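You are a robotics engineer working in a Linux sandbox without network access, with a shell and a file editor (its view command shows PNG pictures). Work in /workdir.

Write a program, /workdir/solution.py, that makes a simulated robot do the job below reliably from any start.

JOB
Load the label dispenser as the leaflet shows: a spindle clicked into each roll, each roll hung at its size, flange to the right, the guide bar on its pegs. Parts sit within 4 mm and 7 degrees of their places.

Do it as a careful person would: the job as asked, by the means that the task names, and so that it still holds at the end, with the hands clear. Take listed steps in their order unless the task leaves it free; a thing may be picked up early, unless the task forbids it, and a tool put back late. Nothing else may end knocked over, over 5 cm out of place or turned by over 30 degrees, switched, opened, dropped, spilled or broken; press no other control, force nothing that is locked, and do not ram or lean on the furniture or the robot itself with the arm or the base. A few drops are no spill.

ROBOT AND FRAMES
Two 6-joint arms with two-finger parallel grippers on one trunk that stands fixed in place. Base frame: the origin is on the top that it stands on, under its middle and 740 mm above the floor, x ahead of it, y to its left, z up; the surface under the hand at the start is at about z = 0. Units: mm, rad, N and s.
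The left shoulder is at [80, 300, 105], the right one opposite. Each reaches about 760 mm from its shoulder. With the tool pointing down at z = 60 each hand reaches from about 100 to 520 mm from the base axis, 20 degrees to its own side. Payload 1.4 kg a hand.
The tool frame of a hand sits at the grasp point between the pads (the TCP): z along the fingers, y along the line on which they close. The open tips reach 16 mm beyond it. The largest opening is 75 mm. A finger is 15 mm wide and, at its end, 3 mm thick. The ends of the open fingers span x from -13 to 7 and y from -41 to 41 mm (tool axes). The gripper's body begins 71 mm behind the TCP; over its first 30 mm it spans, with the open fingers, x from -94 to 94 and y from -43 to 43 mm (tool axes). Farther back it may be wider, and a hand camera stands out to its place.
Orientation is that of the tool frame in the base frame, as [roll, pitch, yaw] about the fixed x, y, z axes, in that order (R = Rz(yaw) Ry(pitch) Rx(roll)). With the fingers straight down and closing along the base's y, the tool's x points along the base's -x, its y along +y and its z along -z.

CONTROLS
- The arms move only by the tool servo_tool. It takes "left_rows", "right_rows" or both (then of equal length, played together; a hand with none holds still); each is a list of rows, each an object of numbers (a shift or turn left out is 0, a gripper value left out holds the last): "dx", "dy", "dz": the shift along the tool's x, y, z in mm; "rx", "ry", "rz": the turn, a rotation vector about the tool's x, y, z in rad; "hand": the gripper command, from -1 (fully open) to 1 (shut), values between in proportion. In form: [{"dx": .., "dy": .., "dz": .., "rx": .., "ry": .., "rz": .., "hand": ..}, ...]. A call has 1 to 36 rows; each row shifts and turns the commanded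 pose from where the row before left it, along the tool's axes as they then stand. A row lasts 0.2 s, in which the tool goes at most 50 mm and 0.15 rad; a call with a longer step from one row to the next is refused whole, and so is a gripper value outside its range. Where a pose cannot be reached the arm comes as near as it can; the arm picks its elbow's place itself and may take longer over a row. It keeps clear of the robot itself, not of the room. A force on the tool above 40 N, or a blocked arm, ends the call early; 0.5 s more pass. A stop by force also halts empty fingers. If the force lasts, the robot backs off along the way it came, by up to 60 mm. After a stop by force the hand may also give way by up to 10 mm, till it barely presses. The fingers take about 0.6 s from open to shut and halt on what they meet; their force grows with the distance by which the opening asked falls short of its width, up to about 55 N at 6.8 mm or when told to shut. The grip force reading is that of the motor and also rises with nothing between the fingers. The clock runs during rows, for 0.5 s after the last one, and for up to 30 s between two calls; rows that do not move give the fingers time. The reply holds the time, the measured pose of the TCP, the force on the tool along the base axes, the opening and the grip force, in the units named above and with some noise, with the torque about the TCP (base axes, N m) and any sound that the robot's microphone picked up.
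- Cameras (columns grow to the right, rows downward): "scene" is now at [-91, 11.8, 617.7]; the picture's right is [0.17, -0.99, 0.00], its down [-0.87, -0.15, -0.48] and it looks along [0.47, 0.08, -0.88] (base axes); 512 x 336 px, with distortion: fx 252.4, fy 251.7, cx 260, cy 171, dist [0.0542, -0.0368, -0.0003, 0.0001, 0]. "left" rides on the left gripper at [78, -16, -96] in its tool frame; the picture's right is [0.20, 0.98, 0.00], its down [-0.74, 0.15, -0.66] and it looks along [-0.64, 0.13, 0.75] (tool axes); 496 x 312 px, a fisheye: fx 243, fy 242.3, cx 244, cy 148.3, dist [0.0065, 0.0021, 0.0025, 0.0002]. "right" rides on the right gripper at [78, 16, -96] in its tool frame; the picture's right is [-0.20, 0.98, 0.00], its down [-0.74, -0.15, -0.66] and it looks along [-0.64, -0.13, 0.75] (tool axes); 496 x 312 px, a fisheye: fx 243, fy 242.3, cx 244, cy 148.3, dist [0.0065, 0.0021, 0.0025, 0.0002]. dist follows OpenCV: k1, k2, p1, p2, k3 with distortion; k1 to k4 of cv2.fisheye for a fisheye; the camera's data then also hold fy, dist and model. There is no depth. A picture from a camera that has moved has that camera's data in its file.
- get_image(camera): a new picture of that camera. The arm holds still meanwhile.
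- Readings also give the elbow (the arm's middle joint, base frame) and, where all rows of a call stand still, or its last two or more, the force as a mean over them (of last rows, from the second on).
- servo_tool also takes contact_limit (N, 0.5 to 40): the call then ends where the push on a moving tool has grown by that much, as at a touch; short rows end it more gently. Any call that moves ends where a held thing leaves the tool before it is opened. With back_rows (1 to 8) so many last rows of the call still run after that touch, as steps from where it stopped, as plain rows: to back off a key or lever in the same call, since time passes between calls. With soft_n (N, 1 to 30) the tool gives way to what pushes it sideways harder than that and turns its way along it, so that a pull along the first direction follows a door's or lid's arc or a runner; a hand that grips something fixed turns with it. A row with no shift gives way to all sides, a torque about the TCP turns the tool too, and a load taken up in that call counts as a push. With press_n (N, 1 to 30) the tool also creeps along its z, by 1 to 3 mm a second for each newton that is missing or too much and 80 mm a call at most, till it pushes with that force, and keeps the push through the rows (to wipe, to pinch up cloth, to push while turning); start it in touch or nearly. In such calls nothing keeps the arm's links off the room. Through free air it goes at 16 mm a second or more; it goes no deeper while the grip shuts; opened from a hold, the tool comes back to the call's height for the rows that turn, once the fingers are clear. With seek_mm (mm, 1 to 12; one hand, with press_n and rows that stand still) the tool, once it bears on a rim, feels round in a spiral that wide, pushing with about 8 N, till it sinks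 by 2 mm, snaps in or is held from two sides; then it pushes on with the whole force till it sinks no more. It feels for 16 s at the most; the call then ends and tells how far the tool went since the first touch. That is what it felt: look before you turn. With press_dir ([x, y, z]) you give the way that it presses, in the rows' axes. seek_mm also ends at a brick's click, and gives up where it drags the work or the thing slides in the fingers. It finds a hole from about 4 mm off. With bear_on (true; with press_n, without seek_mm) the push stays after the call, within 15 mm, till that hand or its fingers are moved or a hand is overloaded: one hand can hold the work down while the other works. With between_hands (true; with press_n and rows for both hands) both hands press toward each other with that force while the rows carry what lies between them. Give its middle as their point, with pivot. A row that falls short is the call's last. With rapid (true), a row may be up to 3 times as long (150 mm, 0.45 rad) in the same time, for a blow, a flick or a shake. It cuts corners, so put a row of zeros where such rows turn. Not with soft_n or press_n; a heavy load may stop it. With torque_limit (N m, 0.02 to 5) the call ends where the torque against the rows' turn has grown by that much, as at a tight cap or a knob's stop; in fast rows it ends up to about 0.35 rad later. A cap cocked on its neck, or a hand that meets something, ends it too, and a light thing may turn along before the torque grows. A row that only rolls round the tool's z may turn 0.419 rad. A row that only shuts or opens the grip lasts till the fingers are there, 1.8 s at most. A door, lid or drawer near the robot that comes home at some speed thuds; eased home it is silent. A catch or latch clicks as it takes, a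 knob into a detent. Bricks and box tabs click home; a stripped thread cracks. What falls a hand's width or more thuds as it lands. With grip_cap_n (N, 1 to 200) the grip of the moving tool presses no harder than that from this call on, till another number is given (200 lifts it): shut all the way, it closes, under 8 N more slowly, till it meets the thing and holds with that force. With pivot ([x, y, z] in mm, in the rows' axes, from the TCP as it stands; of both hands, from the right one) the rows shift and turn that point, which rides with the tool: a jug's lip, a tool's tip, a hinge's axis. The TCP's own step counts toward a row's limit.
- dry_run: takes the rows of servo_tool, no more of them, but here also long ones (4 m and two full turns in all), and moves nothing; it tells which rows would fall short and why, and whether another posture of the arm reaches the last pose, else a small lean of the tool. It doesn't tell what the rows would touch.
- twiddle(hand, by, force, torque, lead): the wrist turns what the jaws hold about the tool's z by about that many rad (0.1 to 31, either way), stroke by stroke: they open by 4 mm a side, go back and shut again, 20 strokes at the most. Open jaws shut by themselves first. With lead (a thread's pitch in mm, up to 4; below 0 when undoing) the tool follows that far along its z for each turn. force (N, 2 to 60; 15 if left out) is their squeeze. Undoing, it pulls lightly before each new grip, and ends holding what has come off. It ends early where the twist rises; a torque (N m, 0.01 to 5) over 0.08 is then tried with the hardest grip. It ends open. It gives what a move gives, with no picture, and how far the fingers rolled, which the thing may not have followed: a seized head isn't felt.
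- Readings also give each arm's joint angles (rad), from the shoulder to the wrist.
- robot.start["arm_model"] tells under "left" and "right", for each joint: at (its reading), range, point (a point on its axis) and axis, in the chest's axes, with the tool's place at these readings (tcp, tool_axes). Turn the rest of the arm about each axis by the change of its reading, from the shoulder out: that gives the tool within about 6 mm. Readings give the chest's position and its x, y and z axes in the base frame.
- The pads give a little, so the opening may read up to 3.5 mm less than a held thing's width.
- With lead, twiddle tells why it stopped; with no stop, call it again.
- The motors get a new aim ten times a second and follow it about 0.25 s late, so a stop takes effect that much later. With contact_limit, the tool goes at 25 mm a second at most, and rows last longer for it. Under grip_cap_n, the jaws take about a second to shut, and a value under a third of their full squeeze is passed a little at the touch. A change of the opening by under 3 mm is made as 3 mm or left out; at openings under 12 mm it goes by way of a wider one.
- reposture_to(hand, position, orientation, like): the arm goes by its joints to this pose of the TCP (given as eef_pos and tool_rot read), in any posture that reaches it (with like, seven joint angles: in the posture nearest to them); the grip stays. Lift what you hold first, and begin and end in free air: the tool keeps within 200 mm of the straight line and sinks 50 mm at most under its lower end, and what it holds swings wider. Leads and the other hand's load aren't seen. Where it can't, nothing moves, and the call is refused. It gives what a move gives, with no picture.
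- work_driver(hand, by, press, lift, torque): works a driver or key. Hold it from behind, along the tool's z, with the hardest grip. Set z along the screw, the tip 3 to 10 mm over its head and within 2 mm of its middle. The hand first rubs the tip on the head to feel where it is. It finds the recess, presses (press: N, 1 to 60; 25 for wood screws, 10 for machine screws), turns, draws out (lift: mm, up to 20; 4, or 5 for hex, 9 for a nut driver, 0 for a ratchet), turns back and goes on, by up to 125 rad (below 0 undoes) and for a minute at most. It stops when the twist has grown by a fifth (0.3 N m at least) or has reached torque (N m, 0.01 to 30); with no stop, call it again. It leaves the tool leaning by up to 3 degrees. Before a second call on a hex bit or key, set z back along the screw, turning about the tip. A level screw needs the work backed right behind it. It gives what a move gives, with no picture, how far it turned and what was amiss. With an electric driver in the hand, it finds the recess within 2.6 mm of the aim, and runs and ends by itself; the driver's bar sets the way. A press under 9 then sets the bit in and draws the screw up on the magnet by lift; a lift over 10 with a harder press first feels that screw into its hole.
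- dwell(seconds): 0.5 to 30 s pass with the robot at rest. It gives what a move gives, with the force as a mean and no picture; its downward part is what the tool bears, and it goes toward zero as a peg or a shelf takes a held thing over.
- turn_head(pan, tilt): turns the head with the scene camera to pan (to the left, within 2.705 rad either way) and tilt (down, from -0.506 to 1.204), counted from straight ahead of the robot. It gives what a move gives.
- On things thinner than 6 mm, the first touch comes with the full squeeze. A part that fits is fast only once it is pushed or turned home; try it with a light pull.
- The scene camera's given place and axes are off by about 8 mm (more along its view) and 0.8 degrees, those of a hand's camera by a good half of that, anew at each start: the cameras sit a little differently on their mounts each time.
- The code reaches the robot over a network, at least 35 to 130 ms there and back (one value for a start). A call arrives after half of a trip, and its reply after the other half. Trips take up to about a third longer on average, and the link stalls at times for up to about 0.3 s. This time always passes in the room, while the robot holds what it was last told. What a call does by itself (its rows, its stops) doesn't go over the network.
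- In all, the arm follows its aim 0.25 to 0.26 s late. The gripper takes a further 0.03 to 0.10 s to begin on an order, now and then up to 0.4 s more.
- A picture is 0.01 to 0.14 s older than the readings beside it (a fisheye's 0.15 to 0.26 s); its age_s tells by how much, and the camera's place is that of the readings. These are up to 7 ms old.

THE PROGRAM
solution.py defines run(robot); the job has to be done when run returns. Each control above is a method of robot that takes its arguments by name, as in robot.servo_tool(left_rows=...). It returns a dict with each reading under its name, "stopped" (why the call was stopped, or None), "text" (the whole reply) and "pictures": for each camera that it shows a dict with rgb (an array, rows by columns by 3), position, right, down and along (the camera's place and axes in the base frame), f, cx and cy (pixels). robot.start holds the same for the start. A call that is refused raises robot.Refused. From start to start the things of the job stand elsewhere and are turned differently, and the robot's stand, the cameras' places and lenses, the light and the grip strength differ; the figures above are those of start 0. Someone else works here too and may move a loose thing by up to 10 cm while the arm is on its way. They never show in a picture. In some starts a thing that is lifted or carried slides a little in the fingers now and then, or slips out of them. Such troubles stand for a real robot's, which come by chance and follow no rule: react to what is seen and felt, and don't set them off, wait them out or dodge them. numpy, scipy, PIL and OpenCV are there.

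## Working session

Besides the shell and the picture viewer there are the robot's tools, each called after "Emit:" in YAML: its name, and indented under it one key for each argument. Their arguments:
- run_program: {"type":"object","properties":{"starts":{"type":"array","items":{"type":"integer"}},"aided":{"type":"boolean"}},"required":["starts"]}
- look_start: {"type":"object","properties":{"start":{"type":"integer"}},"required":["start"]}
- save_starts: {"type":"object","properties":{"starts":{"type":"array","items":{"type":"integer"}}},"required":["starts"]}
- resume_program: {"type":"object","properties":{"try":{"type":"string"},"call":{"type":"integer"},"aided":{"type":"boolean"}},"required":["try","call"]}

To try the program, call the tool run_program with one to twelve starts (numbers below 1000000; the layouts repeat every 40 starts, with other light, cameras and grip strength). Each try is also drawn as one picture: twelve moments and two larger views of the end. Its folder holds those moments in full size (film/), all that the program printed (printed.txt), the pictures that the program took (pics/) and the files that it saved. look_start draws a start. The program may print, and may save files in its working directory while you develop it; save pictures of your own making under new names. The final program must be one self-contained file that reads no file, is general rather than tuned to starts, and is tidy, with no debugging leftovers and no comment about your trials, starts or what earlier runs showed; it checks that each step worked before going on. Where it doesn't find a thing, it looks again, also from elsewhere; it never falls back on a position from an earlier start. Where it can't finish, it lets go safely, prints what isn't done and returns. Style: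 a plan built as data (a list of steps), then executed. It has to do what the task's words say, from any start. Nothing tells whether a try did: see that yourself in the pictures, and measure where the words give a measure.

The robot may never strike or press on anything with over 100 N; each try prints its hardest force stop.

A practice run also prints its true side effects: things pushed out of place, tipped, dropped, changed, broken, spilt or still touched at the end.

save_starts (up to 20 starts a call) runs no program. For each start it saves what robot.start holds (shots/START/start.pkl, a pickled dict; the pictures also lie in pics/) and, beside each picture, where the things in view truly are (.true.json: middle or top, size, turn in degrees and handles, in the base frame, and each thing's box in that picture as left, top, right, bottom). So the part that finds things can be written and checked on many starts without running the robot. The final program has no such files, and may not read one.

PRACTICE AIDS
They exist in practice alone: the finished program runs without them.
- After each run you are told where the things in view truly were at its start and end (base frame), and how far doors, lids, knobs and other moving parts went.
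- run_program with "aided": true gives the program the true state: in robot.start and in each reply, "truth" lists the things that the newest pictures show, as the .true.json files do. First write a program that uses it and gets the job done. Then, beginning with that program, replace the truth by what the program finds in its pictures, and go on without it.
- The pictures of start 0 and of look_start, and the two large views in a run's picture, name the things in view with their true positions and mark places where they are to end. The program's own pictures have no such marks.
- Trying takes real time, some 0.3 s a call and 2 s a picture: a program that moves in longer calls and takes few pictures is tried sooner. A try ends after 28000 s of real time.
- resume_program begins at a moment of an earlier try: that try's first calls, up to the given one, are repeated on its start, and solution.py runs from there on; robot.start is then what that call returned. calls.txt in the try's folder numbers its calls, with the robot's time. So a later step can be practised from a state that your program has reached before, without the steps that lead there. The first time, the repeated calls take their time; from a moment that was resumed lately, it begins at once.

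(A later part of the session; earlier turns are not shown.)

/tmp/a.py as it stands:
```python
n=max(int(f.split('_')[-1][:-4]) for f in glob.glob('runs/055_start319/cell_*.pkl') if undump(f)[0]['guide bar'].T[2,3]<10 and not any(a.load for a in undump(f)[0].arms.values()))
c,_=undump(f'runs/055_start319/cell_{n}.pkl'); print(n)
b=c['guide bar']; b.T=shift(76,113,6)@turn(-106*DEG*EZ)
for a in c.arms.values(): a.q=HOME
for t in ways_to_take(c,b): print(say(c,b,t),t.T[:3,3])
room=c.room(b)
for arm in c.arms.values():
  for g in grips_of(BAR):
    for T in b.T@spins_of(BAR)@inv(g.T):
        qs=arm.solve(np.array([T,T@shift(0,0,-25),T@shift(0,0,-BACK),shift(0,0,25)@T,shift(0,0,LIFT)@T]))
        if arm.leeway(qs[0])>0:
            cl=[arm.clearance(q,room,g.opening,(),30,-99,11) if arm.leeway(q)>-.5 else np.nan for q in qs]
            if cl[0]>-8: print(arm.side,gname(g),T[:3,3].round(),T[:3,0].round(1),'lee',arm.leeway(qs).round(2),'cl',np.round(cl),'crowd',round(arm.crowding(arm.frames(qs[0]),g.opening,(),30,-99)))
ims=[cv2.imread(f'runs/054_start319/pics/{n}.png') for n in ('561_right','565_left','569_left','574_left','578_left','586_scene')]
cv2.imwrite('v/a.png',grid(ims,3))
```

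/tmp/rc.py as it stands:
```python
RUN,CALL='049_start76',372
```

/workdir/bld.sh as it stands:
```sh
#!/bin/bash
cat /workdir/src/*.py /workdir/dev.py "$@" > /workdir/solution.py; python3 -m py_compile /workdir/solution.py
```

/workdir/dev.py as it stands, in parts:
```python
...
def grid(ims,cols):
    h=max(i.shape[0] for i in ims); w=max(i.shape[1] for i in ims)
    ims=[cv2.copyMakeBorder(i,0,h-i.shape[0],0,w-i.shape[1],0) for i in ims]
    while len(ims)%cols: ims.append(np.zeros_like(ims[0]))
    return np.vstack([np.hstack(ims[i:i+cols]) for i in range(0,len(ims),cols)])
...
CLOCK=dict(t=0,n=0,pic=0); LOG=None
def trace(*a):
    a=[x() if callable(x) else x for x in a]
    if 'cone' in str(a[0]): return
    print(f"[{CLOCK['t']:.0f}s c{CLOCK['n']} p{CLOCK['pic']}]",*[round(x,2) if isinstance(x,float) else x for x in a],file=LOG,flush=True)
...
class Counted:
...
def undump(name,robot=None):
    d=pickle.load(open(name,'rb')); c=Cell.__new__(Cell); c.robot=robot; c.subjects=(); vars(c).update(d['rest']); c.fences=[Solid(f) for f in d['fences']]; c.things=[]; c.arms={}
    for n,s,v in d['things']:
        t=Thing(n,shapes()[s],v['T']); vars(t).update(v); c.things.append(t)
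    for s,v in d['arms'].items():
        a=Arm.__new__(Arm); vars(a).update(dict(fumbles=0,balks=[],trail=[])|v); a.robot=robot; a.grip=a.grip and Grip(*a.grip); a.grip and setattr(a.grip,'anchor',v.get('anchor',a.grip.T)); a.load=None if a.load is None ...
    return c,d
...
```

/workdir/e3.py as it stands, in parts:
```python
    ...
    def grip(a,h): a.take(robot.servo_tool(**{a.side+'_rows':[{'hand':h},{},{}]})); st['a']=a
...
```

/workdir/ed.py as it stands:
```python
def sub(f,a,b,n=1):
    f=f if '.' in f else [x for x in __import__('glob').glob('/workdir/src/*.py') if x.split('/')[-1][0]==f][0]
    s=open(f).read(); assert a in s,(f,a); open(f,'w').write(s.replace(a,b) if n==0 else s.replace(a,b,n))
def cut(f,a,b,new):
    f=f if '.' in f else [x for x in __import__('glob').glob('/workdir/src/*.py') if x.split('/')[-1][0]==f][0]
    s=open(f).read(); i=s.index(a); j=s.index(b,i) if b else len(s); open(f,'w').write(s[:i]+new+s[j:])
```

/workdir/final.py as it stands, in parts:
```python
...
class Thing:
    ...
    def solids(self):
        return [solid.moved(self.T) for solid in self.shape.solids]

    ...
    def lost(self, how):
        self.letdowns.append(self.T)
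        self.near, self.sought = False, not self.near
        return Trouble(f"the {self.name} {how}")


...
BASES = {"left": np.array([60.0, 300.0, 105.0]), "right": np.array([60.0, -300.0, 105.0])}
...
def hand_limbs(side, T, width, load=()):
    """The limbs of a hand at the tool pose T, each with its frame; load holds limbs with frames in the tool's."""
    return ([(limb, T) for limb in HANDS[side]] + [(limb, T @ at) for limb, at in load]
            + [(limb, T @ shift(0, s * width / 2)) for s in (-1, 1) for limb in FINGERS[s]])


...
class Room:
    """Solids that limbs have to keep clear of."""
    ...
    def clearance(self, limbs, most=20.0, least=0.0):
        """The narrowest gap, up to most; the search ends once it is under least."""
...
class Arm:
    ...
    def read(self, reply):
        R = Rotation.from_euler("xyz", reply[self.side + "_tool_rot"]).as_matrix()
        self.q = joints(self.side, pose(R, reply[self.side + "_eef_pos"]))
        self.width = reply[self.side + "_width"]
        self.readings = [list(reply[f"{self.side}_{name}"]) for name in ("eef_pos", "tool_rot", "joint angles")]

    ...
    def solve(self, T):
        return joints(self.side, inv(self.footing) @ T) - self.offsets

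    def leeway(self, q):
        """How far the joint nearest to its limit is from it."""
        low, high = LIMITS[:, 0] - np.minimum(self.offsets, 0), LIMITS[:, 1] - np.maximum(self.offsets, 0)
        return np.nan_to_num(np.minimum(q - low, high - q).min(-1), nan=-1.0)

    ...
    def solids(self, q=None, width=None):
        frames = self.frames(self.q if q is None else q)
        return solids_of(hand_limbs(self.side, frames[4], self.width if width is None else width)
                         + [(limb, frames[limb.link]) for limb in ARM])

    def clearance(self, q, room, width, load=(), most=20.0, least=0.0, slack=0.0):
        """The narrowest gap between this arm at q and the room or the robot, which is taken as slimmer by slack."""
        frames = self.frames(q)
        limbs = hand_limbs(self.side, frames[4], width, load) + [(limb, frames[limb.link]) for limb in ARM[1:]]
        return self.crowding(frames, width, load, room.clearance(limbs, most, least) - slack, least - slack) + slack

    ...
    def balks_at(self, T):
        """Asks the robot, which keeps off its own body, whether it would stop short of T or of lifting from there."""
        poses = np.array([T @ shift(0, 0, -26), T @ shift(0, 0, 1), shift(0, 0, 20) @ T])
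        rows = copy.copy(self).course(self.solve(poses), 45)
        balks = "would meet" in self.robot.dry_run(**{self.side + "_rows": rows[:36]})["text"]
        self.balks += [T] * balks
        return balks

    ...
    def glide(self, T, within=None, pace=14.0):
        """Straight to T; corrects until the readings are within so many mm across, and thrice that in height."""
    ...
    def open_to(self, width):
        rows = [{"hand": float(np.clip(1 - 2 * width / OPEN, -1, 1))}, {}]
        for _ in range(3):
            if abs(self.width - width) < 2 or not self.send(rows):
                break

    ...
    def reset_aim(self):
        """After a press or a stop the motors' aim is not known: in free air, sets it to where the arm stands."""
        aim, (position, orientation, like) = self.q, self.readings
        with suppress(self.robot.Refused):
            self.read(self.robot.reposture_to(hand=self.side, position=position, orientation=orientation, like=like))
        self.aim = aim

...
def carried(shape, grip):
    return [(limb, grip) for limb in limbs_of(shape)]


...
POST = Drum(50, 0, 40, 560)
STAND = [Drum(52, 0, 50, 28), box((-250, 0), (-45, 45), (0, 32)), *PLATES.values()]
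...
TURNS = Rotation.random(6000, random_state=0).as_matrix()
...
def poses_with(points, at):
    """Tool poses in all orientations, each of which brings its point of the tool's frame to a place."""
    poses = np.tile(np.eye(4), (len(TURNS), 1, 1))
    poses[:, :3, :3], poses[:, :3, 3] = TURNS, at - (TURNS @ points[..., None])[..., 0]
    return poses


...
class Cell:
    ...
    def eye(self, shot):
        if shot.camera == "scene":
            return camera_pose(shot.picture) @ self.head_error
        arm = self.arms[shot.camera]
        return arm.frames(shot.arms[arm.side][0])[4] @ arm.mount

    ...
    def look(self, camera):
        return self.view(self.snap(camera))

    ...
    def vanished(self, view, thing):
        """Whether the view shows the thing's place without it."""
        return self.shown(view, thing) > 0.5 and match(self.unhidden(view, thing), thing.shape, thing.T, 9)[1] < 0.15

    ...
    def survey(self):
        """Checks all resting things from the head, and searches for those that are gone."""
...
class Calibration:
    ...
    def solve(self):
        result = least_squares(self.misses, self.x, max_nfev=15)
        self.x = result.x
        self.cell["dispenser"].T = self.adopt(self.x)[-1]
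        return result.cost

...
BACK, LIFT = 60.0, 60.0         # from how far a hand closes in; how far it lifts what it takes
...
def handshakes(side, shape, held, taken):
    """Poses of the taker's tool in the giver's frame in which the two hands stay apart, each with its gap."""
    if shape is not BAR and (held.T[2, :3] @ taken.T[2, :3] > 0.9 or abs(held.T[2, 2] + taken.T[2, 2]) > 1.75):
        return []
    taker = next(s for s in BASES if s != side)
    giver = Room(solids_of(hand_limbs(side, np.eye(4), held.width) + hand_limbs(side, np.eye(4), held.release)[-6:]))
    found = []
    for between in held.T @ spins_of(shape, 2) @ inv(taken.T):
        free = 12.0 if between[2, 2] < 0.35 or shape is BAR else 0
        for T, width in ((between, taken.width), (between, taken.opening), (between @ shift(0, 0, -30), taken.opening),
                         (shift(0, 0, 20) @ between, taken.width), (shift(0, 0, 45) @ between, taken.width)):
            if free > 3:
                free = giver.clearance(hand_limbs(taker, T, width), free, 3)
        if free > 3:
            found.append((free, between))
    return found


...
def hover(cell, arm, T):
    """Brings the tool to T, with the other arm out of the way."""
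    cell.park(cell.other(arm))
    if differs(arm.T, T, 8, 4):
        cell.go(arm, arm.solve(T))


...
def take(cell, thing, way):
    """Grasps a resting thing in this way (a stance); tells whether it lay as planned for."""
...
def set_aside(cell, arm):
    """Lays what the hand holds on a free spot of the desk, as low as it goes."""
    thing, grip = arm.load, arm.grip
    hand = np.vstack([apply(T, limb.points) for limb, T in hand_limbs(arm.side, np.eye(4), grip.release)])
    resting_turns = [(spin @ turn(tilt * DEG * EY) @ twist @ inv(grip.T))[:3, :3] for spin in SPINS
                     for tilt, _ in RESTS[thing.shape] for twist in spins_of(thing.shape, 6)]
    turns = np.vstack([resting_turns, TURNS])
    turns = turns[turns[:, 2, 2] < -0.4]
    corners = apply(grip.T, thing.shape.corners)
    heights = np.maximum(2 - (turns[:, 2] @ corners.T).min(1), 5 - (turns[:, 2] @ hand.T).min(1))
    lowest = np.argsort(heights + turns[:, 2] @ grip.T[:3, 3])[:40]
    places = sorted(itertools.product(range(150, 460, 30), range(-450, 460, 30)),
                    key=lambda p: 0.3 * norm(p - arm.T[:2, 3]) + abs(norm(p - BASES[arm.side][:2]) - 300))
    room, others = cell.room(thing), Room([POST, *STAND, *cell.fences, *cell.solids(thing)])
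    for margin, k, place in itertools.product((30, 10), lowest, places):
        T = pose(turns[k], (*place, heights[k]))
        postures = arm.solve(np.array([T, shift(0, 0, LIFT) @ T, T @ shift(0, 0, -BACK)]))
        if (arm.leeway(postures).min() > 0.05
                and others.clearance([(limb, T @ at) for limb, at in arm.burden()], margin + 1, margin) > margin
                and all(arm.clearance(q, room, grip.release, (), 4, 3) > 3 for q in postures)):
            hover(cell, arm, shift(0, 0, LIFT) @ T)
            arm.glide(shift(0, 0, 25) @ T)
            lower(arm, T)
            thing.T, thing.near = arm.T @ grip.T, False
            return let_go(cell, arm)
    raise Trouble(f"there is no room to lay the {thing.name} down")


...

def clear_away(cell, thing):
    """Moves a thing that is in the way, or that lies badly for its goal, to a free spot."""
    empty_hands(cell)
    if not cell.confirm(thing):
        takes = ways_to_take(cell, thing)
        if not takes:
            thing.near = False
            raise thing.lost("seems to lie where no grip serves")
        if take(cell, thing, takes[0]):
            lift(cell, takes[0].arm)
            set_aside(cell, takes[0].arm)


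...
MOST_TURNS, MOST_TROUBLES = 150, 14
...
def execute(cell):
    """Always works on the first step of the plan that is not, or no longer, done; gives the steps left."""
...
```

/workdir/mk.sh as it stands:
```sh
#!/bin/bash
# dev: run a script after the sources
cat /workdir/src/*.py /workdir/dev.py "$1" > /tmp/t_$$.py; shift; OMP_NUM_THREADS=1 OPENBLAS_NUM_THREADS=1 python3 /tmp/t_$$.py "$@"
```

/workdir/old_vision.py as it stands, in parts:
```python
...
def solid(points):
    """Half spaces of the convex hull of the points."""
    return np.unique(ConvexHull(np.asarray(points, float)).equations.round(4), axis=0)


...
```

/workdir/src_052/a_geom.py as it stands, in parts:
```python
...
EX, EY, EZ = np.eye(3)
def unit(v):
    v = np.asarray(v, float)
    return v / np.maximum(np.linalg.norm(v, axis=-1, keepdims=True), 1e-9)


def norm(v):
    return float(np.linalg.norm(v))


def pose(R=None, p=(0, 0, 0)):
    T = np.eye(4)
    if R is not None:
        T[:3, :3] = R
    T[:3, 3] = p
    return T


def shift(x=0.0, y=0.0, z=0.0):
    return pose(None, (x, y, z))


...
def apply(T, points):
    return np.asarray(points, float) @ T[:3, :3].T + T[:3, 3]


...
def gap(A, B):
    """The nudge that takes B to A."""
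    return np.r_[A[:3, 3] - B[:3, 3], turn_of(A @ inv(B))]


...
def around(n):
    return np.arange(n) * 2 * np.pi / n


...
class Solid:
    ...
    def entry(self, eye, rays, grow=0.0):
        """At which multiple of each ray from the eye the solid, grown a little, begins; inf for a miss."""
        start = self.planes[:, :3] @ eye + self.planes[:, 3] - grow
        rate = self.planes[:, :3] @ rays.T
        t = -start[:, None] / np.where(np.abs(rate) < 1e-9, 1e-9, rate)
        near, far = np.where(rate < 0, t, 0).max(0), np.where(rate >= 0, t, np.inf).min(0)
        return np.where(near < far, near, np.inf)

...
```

View /workdir/v/a.png

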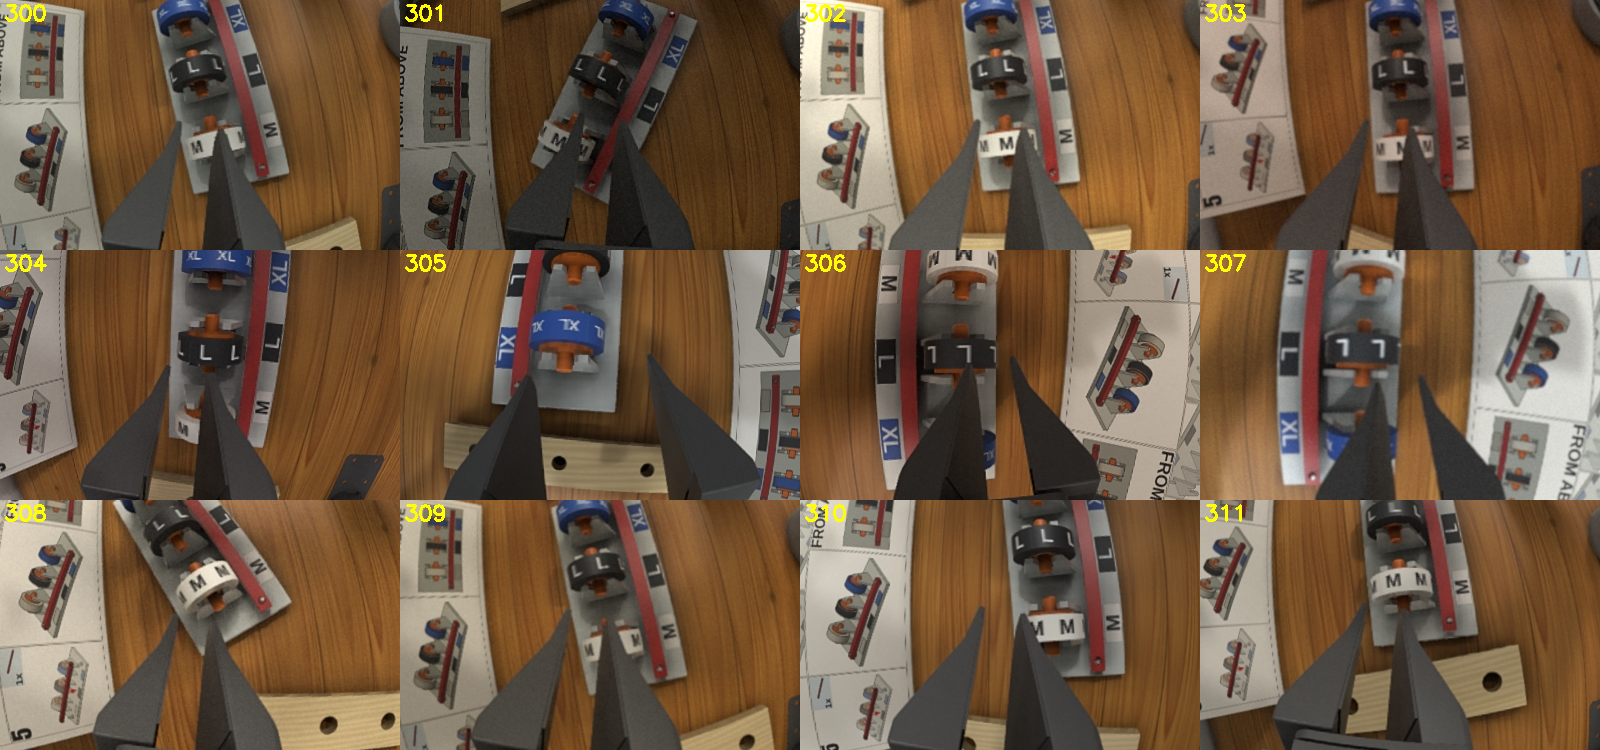

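```bash
cd /workdir && sed -i '1s/.*/n=528/' /tmp/a.py && ./mk.sh /tmp/a.py; sed -n 520,566p runs/054_start319/calls.txt | awk '{printf "%s:%s ",$1,$4}'
```

```text
528
take L w14z5t-15x-0 tilt15 c7.2 [ 76.88 116.05  19.07]
left w14z6t-45x64 [60. 58. 18.] [ 0.2  0.7 -0.7] lee [0.26 0.28 0.35 0.34 0.46] cl [-4. 12. 10. -3. -2.] crowd 2
left w14z6t-30x32 [69. 87. 19.] [ 0.2  0.8 -0.5] lee [0.42 0.46 0.54 0.5  0.62] cl [-1. 12.  9. -0.  0.] crowd 20
left w14z6t-45x30 [70. 91. 18.] [ 0.2  0.7 -0.7] lee [0.2  0.24 0.33 0.29 0.42] cl [-5.  8. -3. 20. 15.] crowd -5
left w14z5t-15x-0 [ 77. 116.  19.] [ 0.3  0.9 -0.3] lee [0.54 0.6  0.5  0.62 0.52] cl [ 2. 12. 13.  6.  6.] crowd 10
left w14z6t-30x-2 [ 78. 120.  19.] [ 0.2  0.8 -0.5] lee [0.35 0.41 0.51 0.44 0.57] cl [ 2. -0. -3.  6.  6.] crowd -5
left w14z6t-45x-4 [ 79. 123.  18.] [ 0.2  0.7 -0.7] lee [0.17 0.24 0.35 0.26 0.4 ] cl [-5. -4. -4. -0.  0.] crowd -11
left w14z3t0x-32 [ 85. 145.  18.] [0.3 1.  0. ] lee [0.61 0.5  0.34 0.5  0.34] cl [-1. -0.  0. -0.  0.] crowd 4
left w14z5t-15x-34 [ 86. 149.  19.] [ 0.3  0.9 -0.3] lee [0.46 0.53 0.42 0.54 0.45] cl [ 0. -2. -2.  0.  3.] crowd -11
left w14z6t-30x-36 [ 87. 153.  19.] [ 0.2  0.8 -0.5] lee [0.3  0.38 0.4  0.4  0.52] cl [-4. -4. -4. -4. -3.] crowd -15
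left w14z6t-45x-38 [ 88. 156.  18.] [ 0.2  0.7 -0.7] lee [0.18 0.26 0.18 0.28 0.42] cl [-5. -4. -8. -5. -4.] crowd -16
left w14z3t0x-66 [ 94. 177.  18.] [0.3 1.  0. ] lee [0.52 0.46 0.3  0.46 0.3 ] cl [-2. -4. -0. -4. -0.] crowd -13
left w14z5t-15x-68 [ 96. 181.  19.] [ 0.3  0.9 -0.3] lee [0.39 0.47 0.32 0.48 0.36] cl [-4. -4. -2. -4. -2.] crowd -15
left w14z6t-30x-70 [ 97. 185.  19.] [ 0.2  0.8 -0.5] lee [0.28 0.37 0.21 0.38 0.35] cl [-4. -4. -3. -4. -3.] crowd -15
left w14z4t15x-99 [103. 206.  19.] [0.3 0.9 0.3] lee [0.46 0.35 0.2  0.34 0.18] cl [-8. -8.  1. -8. -4.] crowd -19
left w14z3t0x-100 [104. 210.  18.] [0.3 1.  0. ] lee [0.44 0.39 0.24 0.39 0.24] cl [-4. -3. -3. -3. -3.] crowd -15
left w14z5t-15x-102 [105. 214.  19.] [ 0.3  0.9 -0.3] lee [0.35 0.36 0.2  0.38 0.25] cl [-4. -1.  0. -3.  3.] crowd -14
520:dwell 521:get_image 522:servo_tool 523:servo_tool 524:dwell 525:get_image 526:servo_tool 527:reposture_to 528:dwell 529:get_image 530:dry_run 531:servo_tool 532:dwell 533:get_image 534:dry_run 535:dwell 536:servo_tool 537:reposture_to 538:reposture_to 539:servo_tool 540:dwell 541:get_image 542:servo_tool 543:dwell 544:get_image 545:servo_tool 546:dwell 547:get_image 548:dwell 549:reposture_to 550:servo_tool 551:dwell 552:get_image 553:servo_tool 554:dwell 555:get_image 556:servo_tool 557:dwell 558:get_image 559:servo_tool 560:servo_tool 561:reposture_to 562:dwell 563:get_image 564:dry_run 565:dwell 566:servo_tool 
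```

```bash
cd /workdir && cat > /tmp/a.py <<'EOF'
ims=[]
for n in '578_right 587_right 595_scene 598_right 601_right 606_left 609_left 620_left 624_left 631_left 667_left 672_left'.split():
    im=cv2.imread(f'runs/054_start317/pics/{n}.png')[:312,:496].copy(); cv2.putText(im,n,(4,20),0,.7,(0,255,255),2); ims.append(im)
cv2.imwrite('v/a.png',grid(ims,3))
EOF
./mk.sh /tmp/a.py; sed -n 525,660p runs/054_start317/calls.txt | grep -v -e servo_tool -e dwell | awk '{printf "%s:%s ",$1,$4}'; grep "guide bar" runs/055_start317/trace.txt | grep -v == | tail -12
```

```text
525:get_image 528:get_image 532:get_image 533:dry_run 541:get_image 544:reposture_to 545:reposture_to 548:get_image 551:get_image 554:get_image 559:get_image 562:get_image 563:dry_run 573:get_image 576:get_image 577:dry_run 583:get_image 607:reposture_to 608:reposture_to 611:get_image 614:get_image 618:get_image 619:dry_run 623:get_image 647:reposture_to 648:reposture_to 651:get_image 653:reposture_to 654:reposture_to 656:get_image 658:reposture_to 659:reposture_to [690s c401 p401]   sight guide bar 0.78 [138.19 -12.06   6.05] 0 err [-0.8 -0.1  0. ] t0
[917s c554 p554]   sight guide bar 0.85 [133.71 -14.12   5.87] 0 err [-5.3 -2.1 -0.1] t0
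[917s c554 p554] guide bar take R w14z3t0x108 tilt0 c2.5
[924s c558 p558]   sight guide bar 0.9 [135.24 -12.69   6.  ] 0 err [-3.8 -0.7 -0. ] t0
[938s c569 p569] guide bar put R w14z3t0x108 tilt2 c2.5
[976s c597 p597]   sight guide bar 0.9 [224.62 -46.64  19.81] 0 err [-1.4 -0.6 -1.2] t0
[991s c603 p603]   sight guide bar 0.85 [225.26 -43.85  19.45] 0 err [-0.7  2.1 -1.6] t0
```

View /workdir/v/a.png

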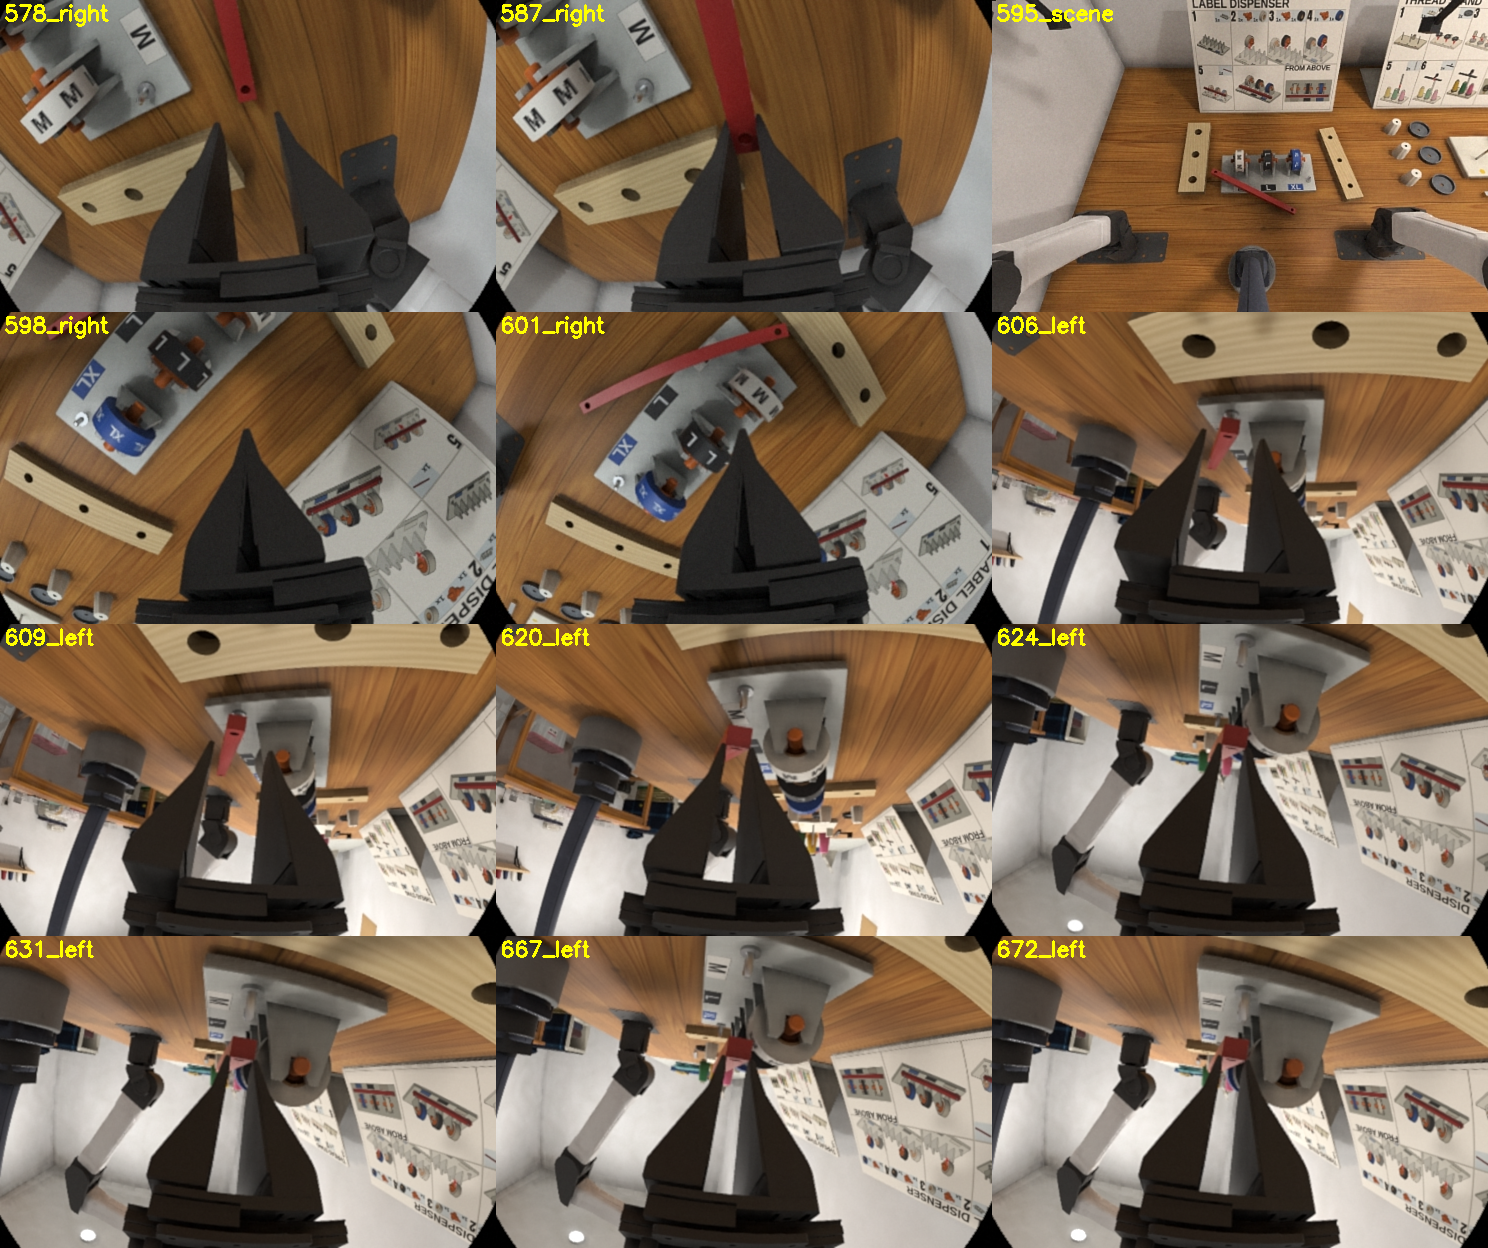

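```bash
cd /workdir && grep -n -A4 "^def heading\|def entry" src/a_geom.py | head -30; cat > /tmp/e.py <<'EOF'
from ed import *
sub('j','''    hand = np.vstack([apply(T, limb.points) for limb, T in hand_limbs(arm.side, np.eye(4), grip.release)])
''','''    hand = [(apply(T, limb.points), limb.room) for limb, T in hand_limbs(arm.side, np.eye(4), grip.release)]
''')
sub('j','''    corners = apply(grip.T, thing.shape.corners)
    heights = np.maximum(2 - (turns[:, 2] @ corners.T).min(1), 5 - (turns[:, 2] @ hand.T).min(1))
''','''    heights = np.max([5 + room - (turns[:, 2] @ points.T).min(1)
                      for points, room in [*hand, (apply(grip.T, thing.shape.corners), -3)]], axis=0)
''')
sub('j','''    for margin, k, place in itertools.product((30, 10), lowest, places):
        T = pose(turns[k], (*place, heights[k]))
''','''    for (margin, fall), k, place in itertools.product(((30, 0), (10, 0), (10, 15), (3, 40)), lowest, places):
        T = pose(turns[k], (*place, heights[k] + fall))
''')
sub('j','''def clear_away(cell, thing):
''','''def strokes(thing, room):
    """Where fingertips set down behind the thing, and the free stroke from there; those that lead into the open first."""
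    middle, found = thing.T[:3, 3], []
    for way, length in itertools.product(map(heading, around(12)), (80, 50)):
        behind = 215 - min(solid.entry(middle - 200 * way, way[None])[0] for solid in thing.solids())
        passed = [limb for d in range(20, length, 10) for limb in carried(thing.shape, pose(None, d * way) @ thing.T)]
        if 0 < behind < 50 and room.clearance(passed, 0, -3) > -3:
            nearest = min(norm((middle + length * way - base)[:2]) for base in BASES.values())
            merit = min(norm((middle + length * way)[:2]), nearest, 600 - nearest) - behind
            found.append((merit, middle - behind * way - 2 * EZ, length * way))
    return [stroke[1:] for stroke in sorted(found, key=lambda stroke: -stroke[0])]


def rake(cell, thing):
    """With shut fingers, draws a thing that no grip can get at out into the open."""
    room, own, options = Room([POST, *STAND, *cell.fences, *cell.solids(thing)]), Room(thing.solids()), []
    for (rank, (start, stroke)), arm in itertools.product(enumerate(strokes(thing, room)[:3]), cell.arms.values()):
        for T in poses_with(np.array([1, 0, 16]), start)[TURNS[:, 2, 2] < -0.92]:
            postures = arm.solve(np.array([T, shift(0, 0, LIFT) @ T, pose(None, stroke) @ T]))
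            if (arm.leeway(postures).min() > 0.1 and own.clearance(hand_limbs(arm.side, T, 0), 5, 4) > 4
                    and all(norm(gap(T, balk) * (1, 1, 1, 60, 60, 60)) > 25 for balk in arm.balks)):
                free = min(arm.clearance(q, room, 0, (), 30, 3) for q in postures)
                options += [(free + 20 * -T[2, 2] - 3 * rank, arm, T, stroke)] * (free > 3)
    if not options:
        thing.near = False
        raise thing.lost("seems to lie where no hand gets at it")
    _, arm, T, stroke = max(options, key=lambda option: option[0])
    trace("  rake", arm.side, _, T[:3, 3], stroke)
    arm.open_to(0)
    hover(cell, arm, shift(0, 0, LIFT) @ T)
    if cell.vanished(cell.look(arm.side), thing):
        raise thing.lost("is not where it was")
    if not arm.balks_at(T):
        arm.glide(shift(0, 0, 20) @ T, 1.5)
        arm.glide(T, 1.1)
        arm.glide(pose(None, stroke) @ T, pace=6)
        thing.T, thing.near = pose(None, stroke - 10 * unit(stroke)) @ thing.T, False
        arm.glide(pose(None, LIFT * EZ - 8 * unit(stroke)) @ arm.T)


def clear_away(cell, thing):
''')
sub('j','''        if not takes:
            thing.near = False
            raise thing.lost("seems to lie where no grip serves")
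        if take(cell, thing, takes[0]):
''','''        if not takes:
            rake(cell, thing)
        elif take(cell, thing, takes[0]):
''')
EOF
PYTHONPATH=/workdir python3 /tmp/e.py
cat > r2.py <<'EOF'
def run(robot):
    global LOG,MOST_TROUBLES
    LOG=open('trace.txt','w'); MOST_TROUBLES=5
    r=Counted(robot); c,d=undump(f'/workdir/runs/{RUN}/cell_{CALL}.pkl',r); CLOCK['n']=1000
    for a in c.arms.values(): a.read(robot.start); a.aim=a.q; a.load=None; a.trail=[]
    b=c['guide bar']; b.T=None; b.near=False
    for a in c.arms.values(): a.reset_aim()
    c.survey()
    print([s.text for s in execute(c)])
EOF
echo "RUN,CALL='055_start319',528" > /tmp/rc.py; ./bld.sh /tmp/rc.py r2.py
```

```text
92:def heading(angle, tilt=np.pi / 2):
93-    """The direction that leans from straight up by tilt, toward this angle about z."""
94-    return np.array([np.cos(angle) * np.sin(tilt), np.sin(angle) * np.sin(tilt), np.cos(tilt)])
95-
96-
--
121:    def entry(self, eye, rays, grow=0.0):
122-        """At which multiple of each ray from the eye the solid, grown a little, begins; inf for a miss."""
123-        start = self.planes[:, :3] @ eye + self.planes[:, 3] - grow
124-        rate = self.planes[:, :3] @ rays.T
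125-        t = -start[:, None] / np.where(np.abs(rate) < 1e-9, 1e-9, rate)
```

Emit:
resume_program:
  try: "054_start319"
  call: 541
  aided: true

```text
start 319: the program crashed; ended at 853 s after 16 calls; force stops 0; side effects: none; picture: runs/056_start319/film.png
truly, at the start (base frame, mm): dispenser base middle [288.0, 50.0, 32.0], turned -90.0 degrees; label roll middle [278.0, 335.0, 10.0], turned -24.0 degrees; label roll middle [401.0, 286.0, 28.0], turned -107.0 degrees; label roll middle [218.0, 227.0, 28.0], turned -21.0 degrees; guide bar middle [147.0, 63.0, 6.0], turned -114.0 degrees; roll spindle middle [260.0, -216.0, 28.0], turned 107.0 degrees; roll spindle middle [336.0, -193.0, 28.0], turned 107.0 degrees; roll spindle middle [416.0, -62.0, 15.0], turned 18.0 degrees; cone holder middle [400.0, -322.0, 21.0], turned -90.0 degrees; cone holder middle [315.0, -322.0, 21.0], turned -90.0 degrees; loading block middle [310.0, 255.0, 9.0], turned -90.0 degrees; cone dish middle [399.0, -405.0, 6.0], turned -90.0 degrees; spindle block middle [336.0, -193.0, 9.0], turned -73.0 degrees; cone dish middle [307.0, -405.0, 6.0], turned -90.0 degrees; cone holder middle [230.0, -322.0, 21.0], turned -90.0 degrees; cone dish middle [215.0, -405.0, 6.0], turned -90.0 degrees
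truly, at the end (base frame, mm): dispenser base middle [288.0, 50.0, 32.0], turned -90.0 degrees; label roll middle [300.0, 124.0, 52.0], turned 180.0 degrees; label roll middle [300.0, 53.0, 52.0], turned 0.0 degrees; label roll middle [300.0, -19.0, 52.0], turned 0.0 degrees; guide bar middle [76.0, 113.0, 6.0], turned -106.0 degrees; roll spindle middle [300.0, -21.0, 52.0], turned 0.0 degrees; roll spindle middle [300.0, 51.0, 52.0], turned 0.0 degrees; roll spindle middle [300.0, 122.0, 52.0], turned 180.0 degrees; loading block middle [310.0, 255.0, 9.0], turned -90.0 degrees; spindle block middle [336.0, -193.0, 9.0], turned -73.0 degrees
Traceback (most recent call last):
  File "solution.py", line 2314, in run
    print([s.text for s in execute(c)])
                           ~~~~~~~^^^
  File "solution.py", line 2186, in execute
    step.do(cell, step.colour)
    ~~~~~~~^^^^^^^^^^^^^^^^^^^
  File "solution.py", line 2075, in fit_bar
    advance(cell, cell["guide bar"], Goal(cell["dispenser"], ON_PEGS, 27))
    ~~~~~~~^^^^^^^^^^^^^^^^^^^^^^^^^^^^^^^^^^^^^^^^^^^^^^^^^^^^^^^^^^^^^^^
  File "solution.py", line 1945, in advance
    clear_away(cell, thing)
    ~~~~~~~~~~^^^^^^^^^^^^^
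  File "solution.py", line 1930, in clear_away
    rake(cell, thing)
    ~~~~^^^^^^^^^^^^^
  File "solution.py", line 1906, in rake
    options += [(free + 20 * -T[2, 2] - 3 * rank, arm, T, stroke)] * (free > 3)
               ~~~~~~~~~~~~~~~~~~~~~~~~~~~~~~~~~~~~~~~~~~~~~~~~~~~~^~~~~~~~~~~~
TypeError: can't multiply sequence by non-int of type 'numpy.bool'
```

```bash
cd /workdir && cat > /tmp/e.py <<'EOF'
from ed import *
sub('j','''                options += [(free + 20 * -T[2, 2] - 3 * rank, arm, T, stroke)] * (free > 3)
''','''                if free > 3:
                    options.append((free - 20 * T[2, 2] - 3 * rank, arm, T, stroke))
''')
EOF
PYTHONPATH=/workdir python3 /tmp/e.py; ./bld.sh /tmp/rc.py r2.py
```

```text
(no output)
```

Emit:
resume_program:
  try: "054_start319"
  call: 541
  aided: true

```text
start 319: the program ran to its end; ended at 992 s after 103 calls; force stops 0; side effects: none; picture: runs/057_start319/film.png
truly, at the start (base frame, mm): dispenser base middle [288.0, 50.0, 32.0], turned -90.0 degrees; label roll middle [278.0, 335.0, 10.0], turned -24.0 degrees; label roll middle [401.0, 286.0, 28.0], turned -107.0 degrees; label roll middle [218.0, 227.0, 28.0], turned -21.0 degrees; guide bar middle [147.0, 63.0, 6.0], turned -114.0 degrees; roll spindle middle [260.0, -216.0, 28.0], turned 107.0 degrees; roll spindle middle [336.0, -193.0, 28.0], turned 107.0 degrees; roll spindle middle [416.0, -62.0, 15.0], turned 18.0 degrees; cone holder middle [400.0, -322.0, 21.0], turned -90.0 degrees; cone holder middle [315.0, -322.0, 21.0], turned -90.0 degrees; loading block middle [310.0, 255.0, 9.0], turned -90.0 degrees; cone dish middle [399.0, -405.0, 6.0], turned -90.0 degrees; spindle block middle [336.0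, -193.0, 9.0], turned -73.0 degrees; cone dish middle [307.0, -405.0, 6.0], turned -90.0 degrees; cone holder middle [230.0, -322.0, 21.0], turned -90.0 degrees; cone dish middle [215.0, -405.0, 6.0], turned -90.0 degrees
truly, at the end (base frame, mm): dispenser base middle [287.0, 50.0, 32.0], turned -90.0 degrees; label roll middle [300.0, 124.0, 52.0], turned 180.0 degrees; label roll middle [300.0, 53.0, 52.0], turned 0.0 degrees; label roll middle [301.0, -19.0, 52.0], turned 0.0 degrees; guide bar middle [260.0, 50.0, 21.0], turned -90.0 degrees; roll spindle middle [301.0, -21.0, 52.0], turned 0.0 degrees; roll spindle middle [300.0, 51.0, 52.0], turned 0.0 degrees; roll spindle middle [300.0, 122.0, 52.0], turned 180.0 degrees
[]
```

```bash
cd /workdir && grep -v -e "cone" -e " lower " -e follow runs/057_start319/trace.txt | cut -c1-170 | head -60
```

```text
[833s c1004 p1004] == put the guide bar on its pegs
[840s c1007 p1007]   sight guide bar 0.83 [ 74.49 122.26   5.97] 0 err [-1.5  9.3 -0. ] t0
[840s c1007 p1007] == put the guide bar on its pegs
[840s c1007 p1007] guide bar take L w14z5t-15x-0 tilt15 c10.6
[846s c1008 p1007]     ODD ["left hand out of reach, approached as far as the arm can: row 21 (row 21: the arm would meet the robot's body; short by 3.0 mm and 0.017 rad)
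[848s c1011 p1011]   sight guide bar 0.87 [ 78.16 120.85   6.37] 0 err [2.2 7.8 0.4] t0
[848s c1012 p1011]     ODD ["left hand would fall short: row 1, 2, 3, 4 (row 1: the arm would meet the robot's body; short by 4.0 mm and 0.0 rad; another posture of the a
[848s c1012 p1011]   balks
[848s c1012 p1011] == put the guide bar on its pegs
[848s c1012 p1011] guide bar take L w14z6t-30x32 tilt30 c6.1
[850s c1013 p1011]     ODD ["left hand out of reach, approached as far as the arm can: row 6 (row 6: the arm would meet the robot's body; short by 24.0 mm and 0.07 rad)"]
[852s c1016 p1016]   sight guide bar 0.89 [ 78.62 120.72   5.84] 0 err [ 2.6  7.7 -0.2] t0
[852s c1017 p1016]     ODD ["left hand would fall short: row 1, 2, 3, 4 (row 1: the arm would meet the robot's body; short by 17.0 mm and 0.035 rad; another posture of th
[852s c1017 p1016]   balks
[852s c1017 p1016] == put the guide bar on its pegs
[852s c1017 p1016] guide bar take L w14z3t0x-32 tilt0 c10.7
[858s c1020 p1020]   sight guide bar 0.88 [ 77.06 120.82   5.68] 0 err [ 1.1  7.8 -0.3] t0
[858s c1021 p1020]     ODD ["left hand would fall short: row 3, 4 (row 3: the arm would meet the robot's body; short by 14.0 mm and 0.0 rad; another posture of the arm re
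[858s c1021 p1020]   balks
[858s c1021 p1020] == put the guide bar on its pegs
[858s c1021 p1020] guide bar NOWAY
[858s c1021 p1020]   rake left 49.01 [ 52.11 124.37  19.08] [80.  0.  0.]
[889s c1034 p1025] == put the guide bar on its pegs
[893s c1037 p1037]   sight guide bar 0.9 [139.53  96.41   5.97] 0 err [ 0.5  0.4 -0. ] t0
[893s c1037 p1037] == put the guide bar on its pegs
[893s c1037 p1037] guide bar take L w14z3t10x110 tilt10 c2.4
[899s c1041 p1041]   sight guide bar 0.88 [137.89  97.84   5.74] 0 err [-1.1  1.8 -0.3] t0
[906s c1047 p1041]   shut left 13.3
[911s c1051 p1051]   in hand 0.86 [ 0.21  0.64 -0.69 -1.36  0.32  0.12] err [-0.9  2.  -0.1] t0
[911s c1051 p1051] == put the guide bar on its pegs
[911s c1051 p1051] guide bar put L w14z3t10x110 tilt10 c2.9
[915s c1054 p1054]   in hand 0.89 [-1.04  1.11  1.58 -1.95 -0.42  0.03] err [-1.3  1.4 -3.5] t1
[915s c1054 p1054]   sight dispenser 0.73 [298.87  50.69  -0.37] 0 err [-1.6  0.7 -0.4] t0
[920s c1059 p1059]   in hand 0.89 [-0.65  1.15  1.54 -2.01 -0.73  0.13] err [-0.6  1.9 -3.5] t2
[920s c1059 p1059]   sight dispenser 0.74 [299.56  52.1   -0.22] 0 err [-0.9  2.1 -0.2] t0
[925s c1065 p1065]   in hand 0.89 [-0.5   0.88  0.97 -1.92 -0.56 -0.  ] err [-1.9  1.1 -2.2] t2
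[925s c1065 p1065]   sight dispenser 0.73 [298.31  50.9   -0.19] 0 err [-2.2  1.  -0.2] t0
[936s c1075 p1065]       glide [[0.3, -0.5, 0.3], [0.7, -0.7, 1.0], [-0.7, -0.3, 1.5], [-0.2, -0.9, -0.3], [-1.0, -0.0, -0.6], [0.3, 0.7, 0.3]]
[939s c1077 p1065]    peck [0. 0. 0.] -1.81
[942s c1078 p1065]    swept (0, np.float64(0.06327403287307418)) [-1.17  0.93  6.43]
[944s c1079 p1065]    swept (1.6, np.float64(0.2849130292617886)) [-0.92  0.91  6.43]
[949s c1080 p1065]    swept (-1.6, np.float64(-0.20449291798230804)) [0.46 1.92 7.41]
[956s c1086 p1086]   clings? 0.91 0.76
[959s c1089 p1089]   sight dispenser 0.68 [299.77  51.95  -0.06] 0 err [ 0.3  2.  -0. ] t0
[959s c1089 p1089]   sight guide bar 0.9 [260.02  53.53  20.56] 0 err [ 0.   3.5 -0.4] t0
[959s c1089 p1089] == check the work, with the hands clear
[972s c1095 p1095]   sight dispenser 0.72 [298.97  49.92   0.04] 0 err [-0.5  0.1  0. ] t0
[972s c1095 p1095]   sight guide bar 0.92 [259.54  51.85  20.25] 0 err [-0.5  1.8 -0.7] t0
[972s c1095 p1095]   sight white roll 0.76 [299.5  123.78  50.7 ] 90 err [-0.5 -0.2 -1.3] t90
[972s c1095 p1095]   sight black roll 0.72 [299.1   52.82  50.8 ] 89 err [-0.9 -0.2 -1.2] t90
[972s c1095 p1095]   sight blue roll 0.83 [299.05 -19.81  51.78] 90 err [-1.9 -0.8 -0.2] t90
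[977s c1098 p1098]   sight dispenser 0.68 [301.33  49.59   0.24] 0 err [ 1.7 -0.3  0.2] t0
[977s c1098 p1098]   end 117.5 [ -0.11 144.69 246.61]
[988s c1102 p1102]   sight dispenser 0.75 [301.2   51.24  -0.47] 0 err [ 1.6  1.3 -0.5] t0
[988s c1102 p1102]   end 118.0 [ 34.15 -27.49 197.57]
```

```bash
cd /workdir && sed -n 585,600p runs/054_start317/calls.txt | awk '{printf "%s:%s:%s ",$1,$2,$4}'; echo; sed -n 538,549p runs/054_start317/calls.txt | awk '{printf "%s:%s:%s ",$1,$2,$4}'; echo "RUN,CALL='055_start317',554" > /tmp/rc.py; ./bld.sh /tmp/rc.py r2.py
```

```text
585:976.4:servo_tool 586:977.5:servo_tool 587:978.9:servo_tool 588:980.0:servo_tool 589:981.1:servo_tool 590:982.1:servo_tool 591:984.0:servo_tool 592:985.2:servo_tool 593:986.5:servo_tool 594:987.7:servo_tool 595:989.0:servo_tool 596:992.3:servo_tool 597:995.5:servo_tool 598:1000.4:servo_tool 599:1005.2:servo_tool 600:1011.1:servo_tool 
538:901.5:servo_tool 539:903.2:servo_tool 540:904.5:dwell 541:904.6:get_image 542:906.9:servo_tool 543:908.1:dwell 544:909.0:reposture_to 545:909.9:reposture_to 546:913.8:servo_tool 547:915.1:dwell 548:915.2:get_image 549:920.7:servo_tool 
```

Emit:
resume_program:
  try: "054_start317"
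  call: 548
  aided: true

```text
start 317: the program ran to its end; ended at 1202 s after 174 calls; force stops 0; side effects: none; picture: runs/058_start317/film.png
truly, at the start (base frame, mm): dispenser base middle [254.0, -45.0, 32.0], turned -89.0 degrees; label roll middle [297.0, 219.0, 10.0], turned -76.0 degrees; label roll middle [430.0, 72.0, 10.0], turned -100.0 degrees; label roll middle [217.0, 228.0, 10.0], turned 76.0 degrees; guide bar middle [139.0, -12.0, 6.0], turned -100.0 degrees; roll spindle middle [208.0, -258.0, 28.0], turned 99.0 degrees; roll spindle middle [287.0, -245.0, 28.0], turned 99.0 degrees; roll spindle middle [366.0, -232.0, 28.0], turned 99.0 degrees; cone holder middle [400.0, -422.0, 21.0], turned -90.0 degrees; spindle block middle [287.0, -245.0, 9.0], turned -81.0 degrees; cone holder middle [315.0, -422.0, 21.0], turned -90.0 degrees; loading block middle [310.0, 155.0, 9.0], turned -90.0 degrees; cone holder middle [230.0, -422.0, 21.0], turned -90.0 degrees; cone dish middle [399.0, -505.0, 6.0], turned -90.0 degrees; cone dish middle [307.0, -505.0, 6.0], turned -90.0 degrees; label dispenser leaflet middle [574.0, -50.0, 133.0], turned -90.0 degrees
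truly, at the end (base frame, mm): dispenser base middle [254.0, -45.0, 32.0], turned -89.0 degrees; label roll middle [265.0, 27.0, 52.0], turned -179.0 degrees; label roll middle [267.0, -43.0, 52.0], turned 1.0 degrees; label roll middle [268.0, -115.0, 52.0], turned 1.0 degrees; guide bar middle [226.0, -45.0, 21.0], turned -89.0 degrees; roll spindle middle [268.0, -117.0, 52.0], turned -179.0 degrees; roll spindle middle [267.0, -44.0, 52.0], turned -179.0 degrees; roll spindle middle [265.0, 26.0, 52.0], turned -179.0 degrees
[]
```

```bash
cd /workdir && grep -v -e "cone" -e " lower " -e follow -e "==" -e " roll " -e dispenser -e glide runs/058_start317/trace.txt | cut -c1-140 | head -70
```

```text
[926s c1007 p1007]   sight guide bar 0.86 [190.79   4.37  21.83] 0 err [ 1.8  9.4 -4.2] t10
[926s c1007 p1007] guide bar take L w14z6t-30x-110 tilt30 c1.6
[938s c1012 p1012]   sight guide bar 0.43 [188.71   1.68  29.02] 1 err [-0.3  6.7  3. ] t10
[938s c1012 p1012] guide bar take L w14z6t-30x-110 tilt29 c1.4
[942s c1015 p1015]   sight guide bar 0.53 [189.91   1.48  29.49] 1 err [0.9 6.5 3.5] t10
[949s c1021 p1015]   shut left 13.2
[954s c1025 p1025]   in hand 0.84 [40.    2.15 39.6  -0.98 25.35 -0.94] err [  8.4  12.1 -11.5] t19
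[954s c1025 p1025] guide bar pass>R w14z3t0x108 c2.7
[966s c1030 p1030]   in hand 0.88 [-0.81  2.12  1.32 -0.95  0.02 -0.7 ] err [ 8.3 12.3 -8.9] t28
[967s c1032 p1032]   pass 0.75 [-6.02 -3.93 -0.77  0.28 -1.03 -3.02] [-10.59  -6.72  -2.11   0.36  -0.76  -3.07]
[973s c1036 p1032]   shut right 12.4
[978s c1040 p1040]   in hand 0.76 [-4.07 -2.21 -3.54 -0.64  1.42 -0.06] err [ 2.9  3.8 -8.8] t28
[982s c1041 p1040] guide bar put R w14z2t-1x104 tilt2 c3.9
[989s c1044 p1044]   in hand 0.79 [-0.94 -1.25 -6.37  1.81  1.64  0.63] err [-1.6 -2.6 -6.9] t8
[994s c1049 p1049]   in hand 0.81 [-0.48 -0.78 -3.79  1.88  0.87  0.64] err [-2.2 -3.5 -3.7] t7
[999s c1054 p1054]   in hand 0.79 [-2.25 -0.73 -4.27  1.84  0.45  0.63] err [-1.7 -0.8 -3.1] t8
[999s c1054 p1054] guide bar pass>L w14z6t-30x-110 c3.4
[1012s c1059 p1059]   in hand 0.8 [ 0.94 -0.9  -3.39  1.32  0.62  0.57] err [ 1.9  3.5 -0.8] t29
[1014s c1061 p1061]   pass 0.82 [ 0.39  1.74 -4.93 -1.86 -0.84 -0.07] [-1.15  4.79 -9.87 -1.53 -1.26  0.07]
[1020s c1065 p1061]   shut left 12.8
[1024s c1069 p1069]   in hand 0.9 [-1.55  2.28 -1.24 -0.32 -2.37 -1.31] err [ 3.8  4.6 -3.3] t29
[1029s c1070 p1069] guide bar put L w14z8t-28x-111 tilt27 c1.4
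[1033s c1073 p1073]   in hand 0.89 [-1.28  2.27 -2.01 -0.59 -2.48 -1.02] err [ 1.5  3.9 -4.5] t2
[1038s c1078 p1078]   in hand 0.88 [-1.33  2.31 -1.93 -0.49 -2.48 -1.04] err [ 1.8  4.4 -3.8] t3
[1050s c1087 p1078]    peck [0. 0. 0.] 9.31
[1060s c1094 p1078]    peck [ 0.03 -2.5   0.  ] 9.37
[1069s c1100 p1078]    peck [-0.03  2.5  -0.  ] 9.07
[1079s c1107 p1078]    peck [ 2.19 -1.22 -0.01] 9.65
[1095s c1117 p1078]    peck [-2.19  1.22  0.01] 9.27
[1108s c1126 p1078]    peck [ 2.16  1.28 -0.01] 8.98
[1116s c1131 p1078]    peck [-2.16 -1.28  0.01] 9.23
[1130s c1140 p1078]    peck [ 2.22 -3.72 -0.  ] 9.5
[1139s c1146 p1078]    peck [-2.22  3.72  0.  ] -2.21
[1142s c1147 p1078]    swept (0, np.float64(-0.07891041498313722)) [0.69 0.05 8.92]
[1145s c1148 p1078]    swept (1.6, np.float64(1.6399251043985135)) [0.34 0.25 9.33]
[1150s c1149 p1078]    swept (-1.6, np.float64(0.6800817835640428)) [2.29 0.99 8.79]
[1158s c1156 p1156]   clings? 0.8 0.71
[1162s c1159 p1159]   sight guide bar 0.81 [227.   -44.57  20.09] 0 err [ 1.   0.4 -0.9] t0
[1174s c1165 p1165]   sight guide bar 0.85 [224.69 -43.66  19.08] 0 err [-1.3  1.3 -1.9] t0
[1186s c1169 p1169]   end 118.0 [ 25.36 126.1  209.89]
[1197s c1173 p1173]   end 117.5 [   6.61 -114.79  220.89]
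```

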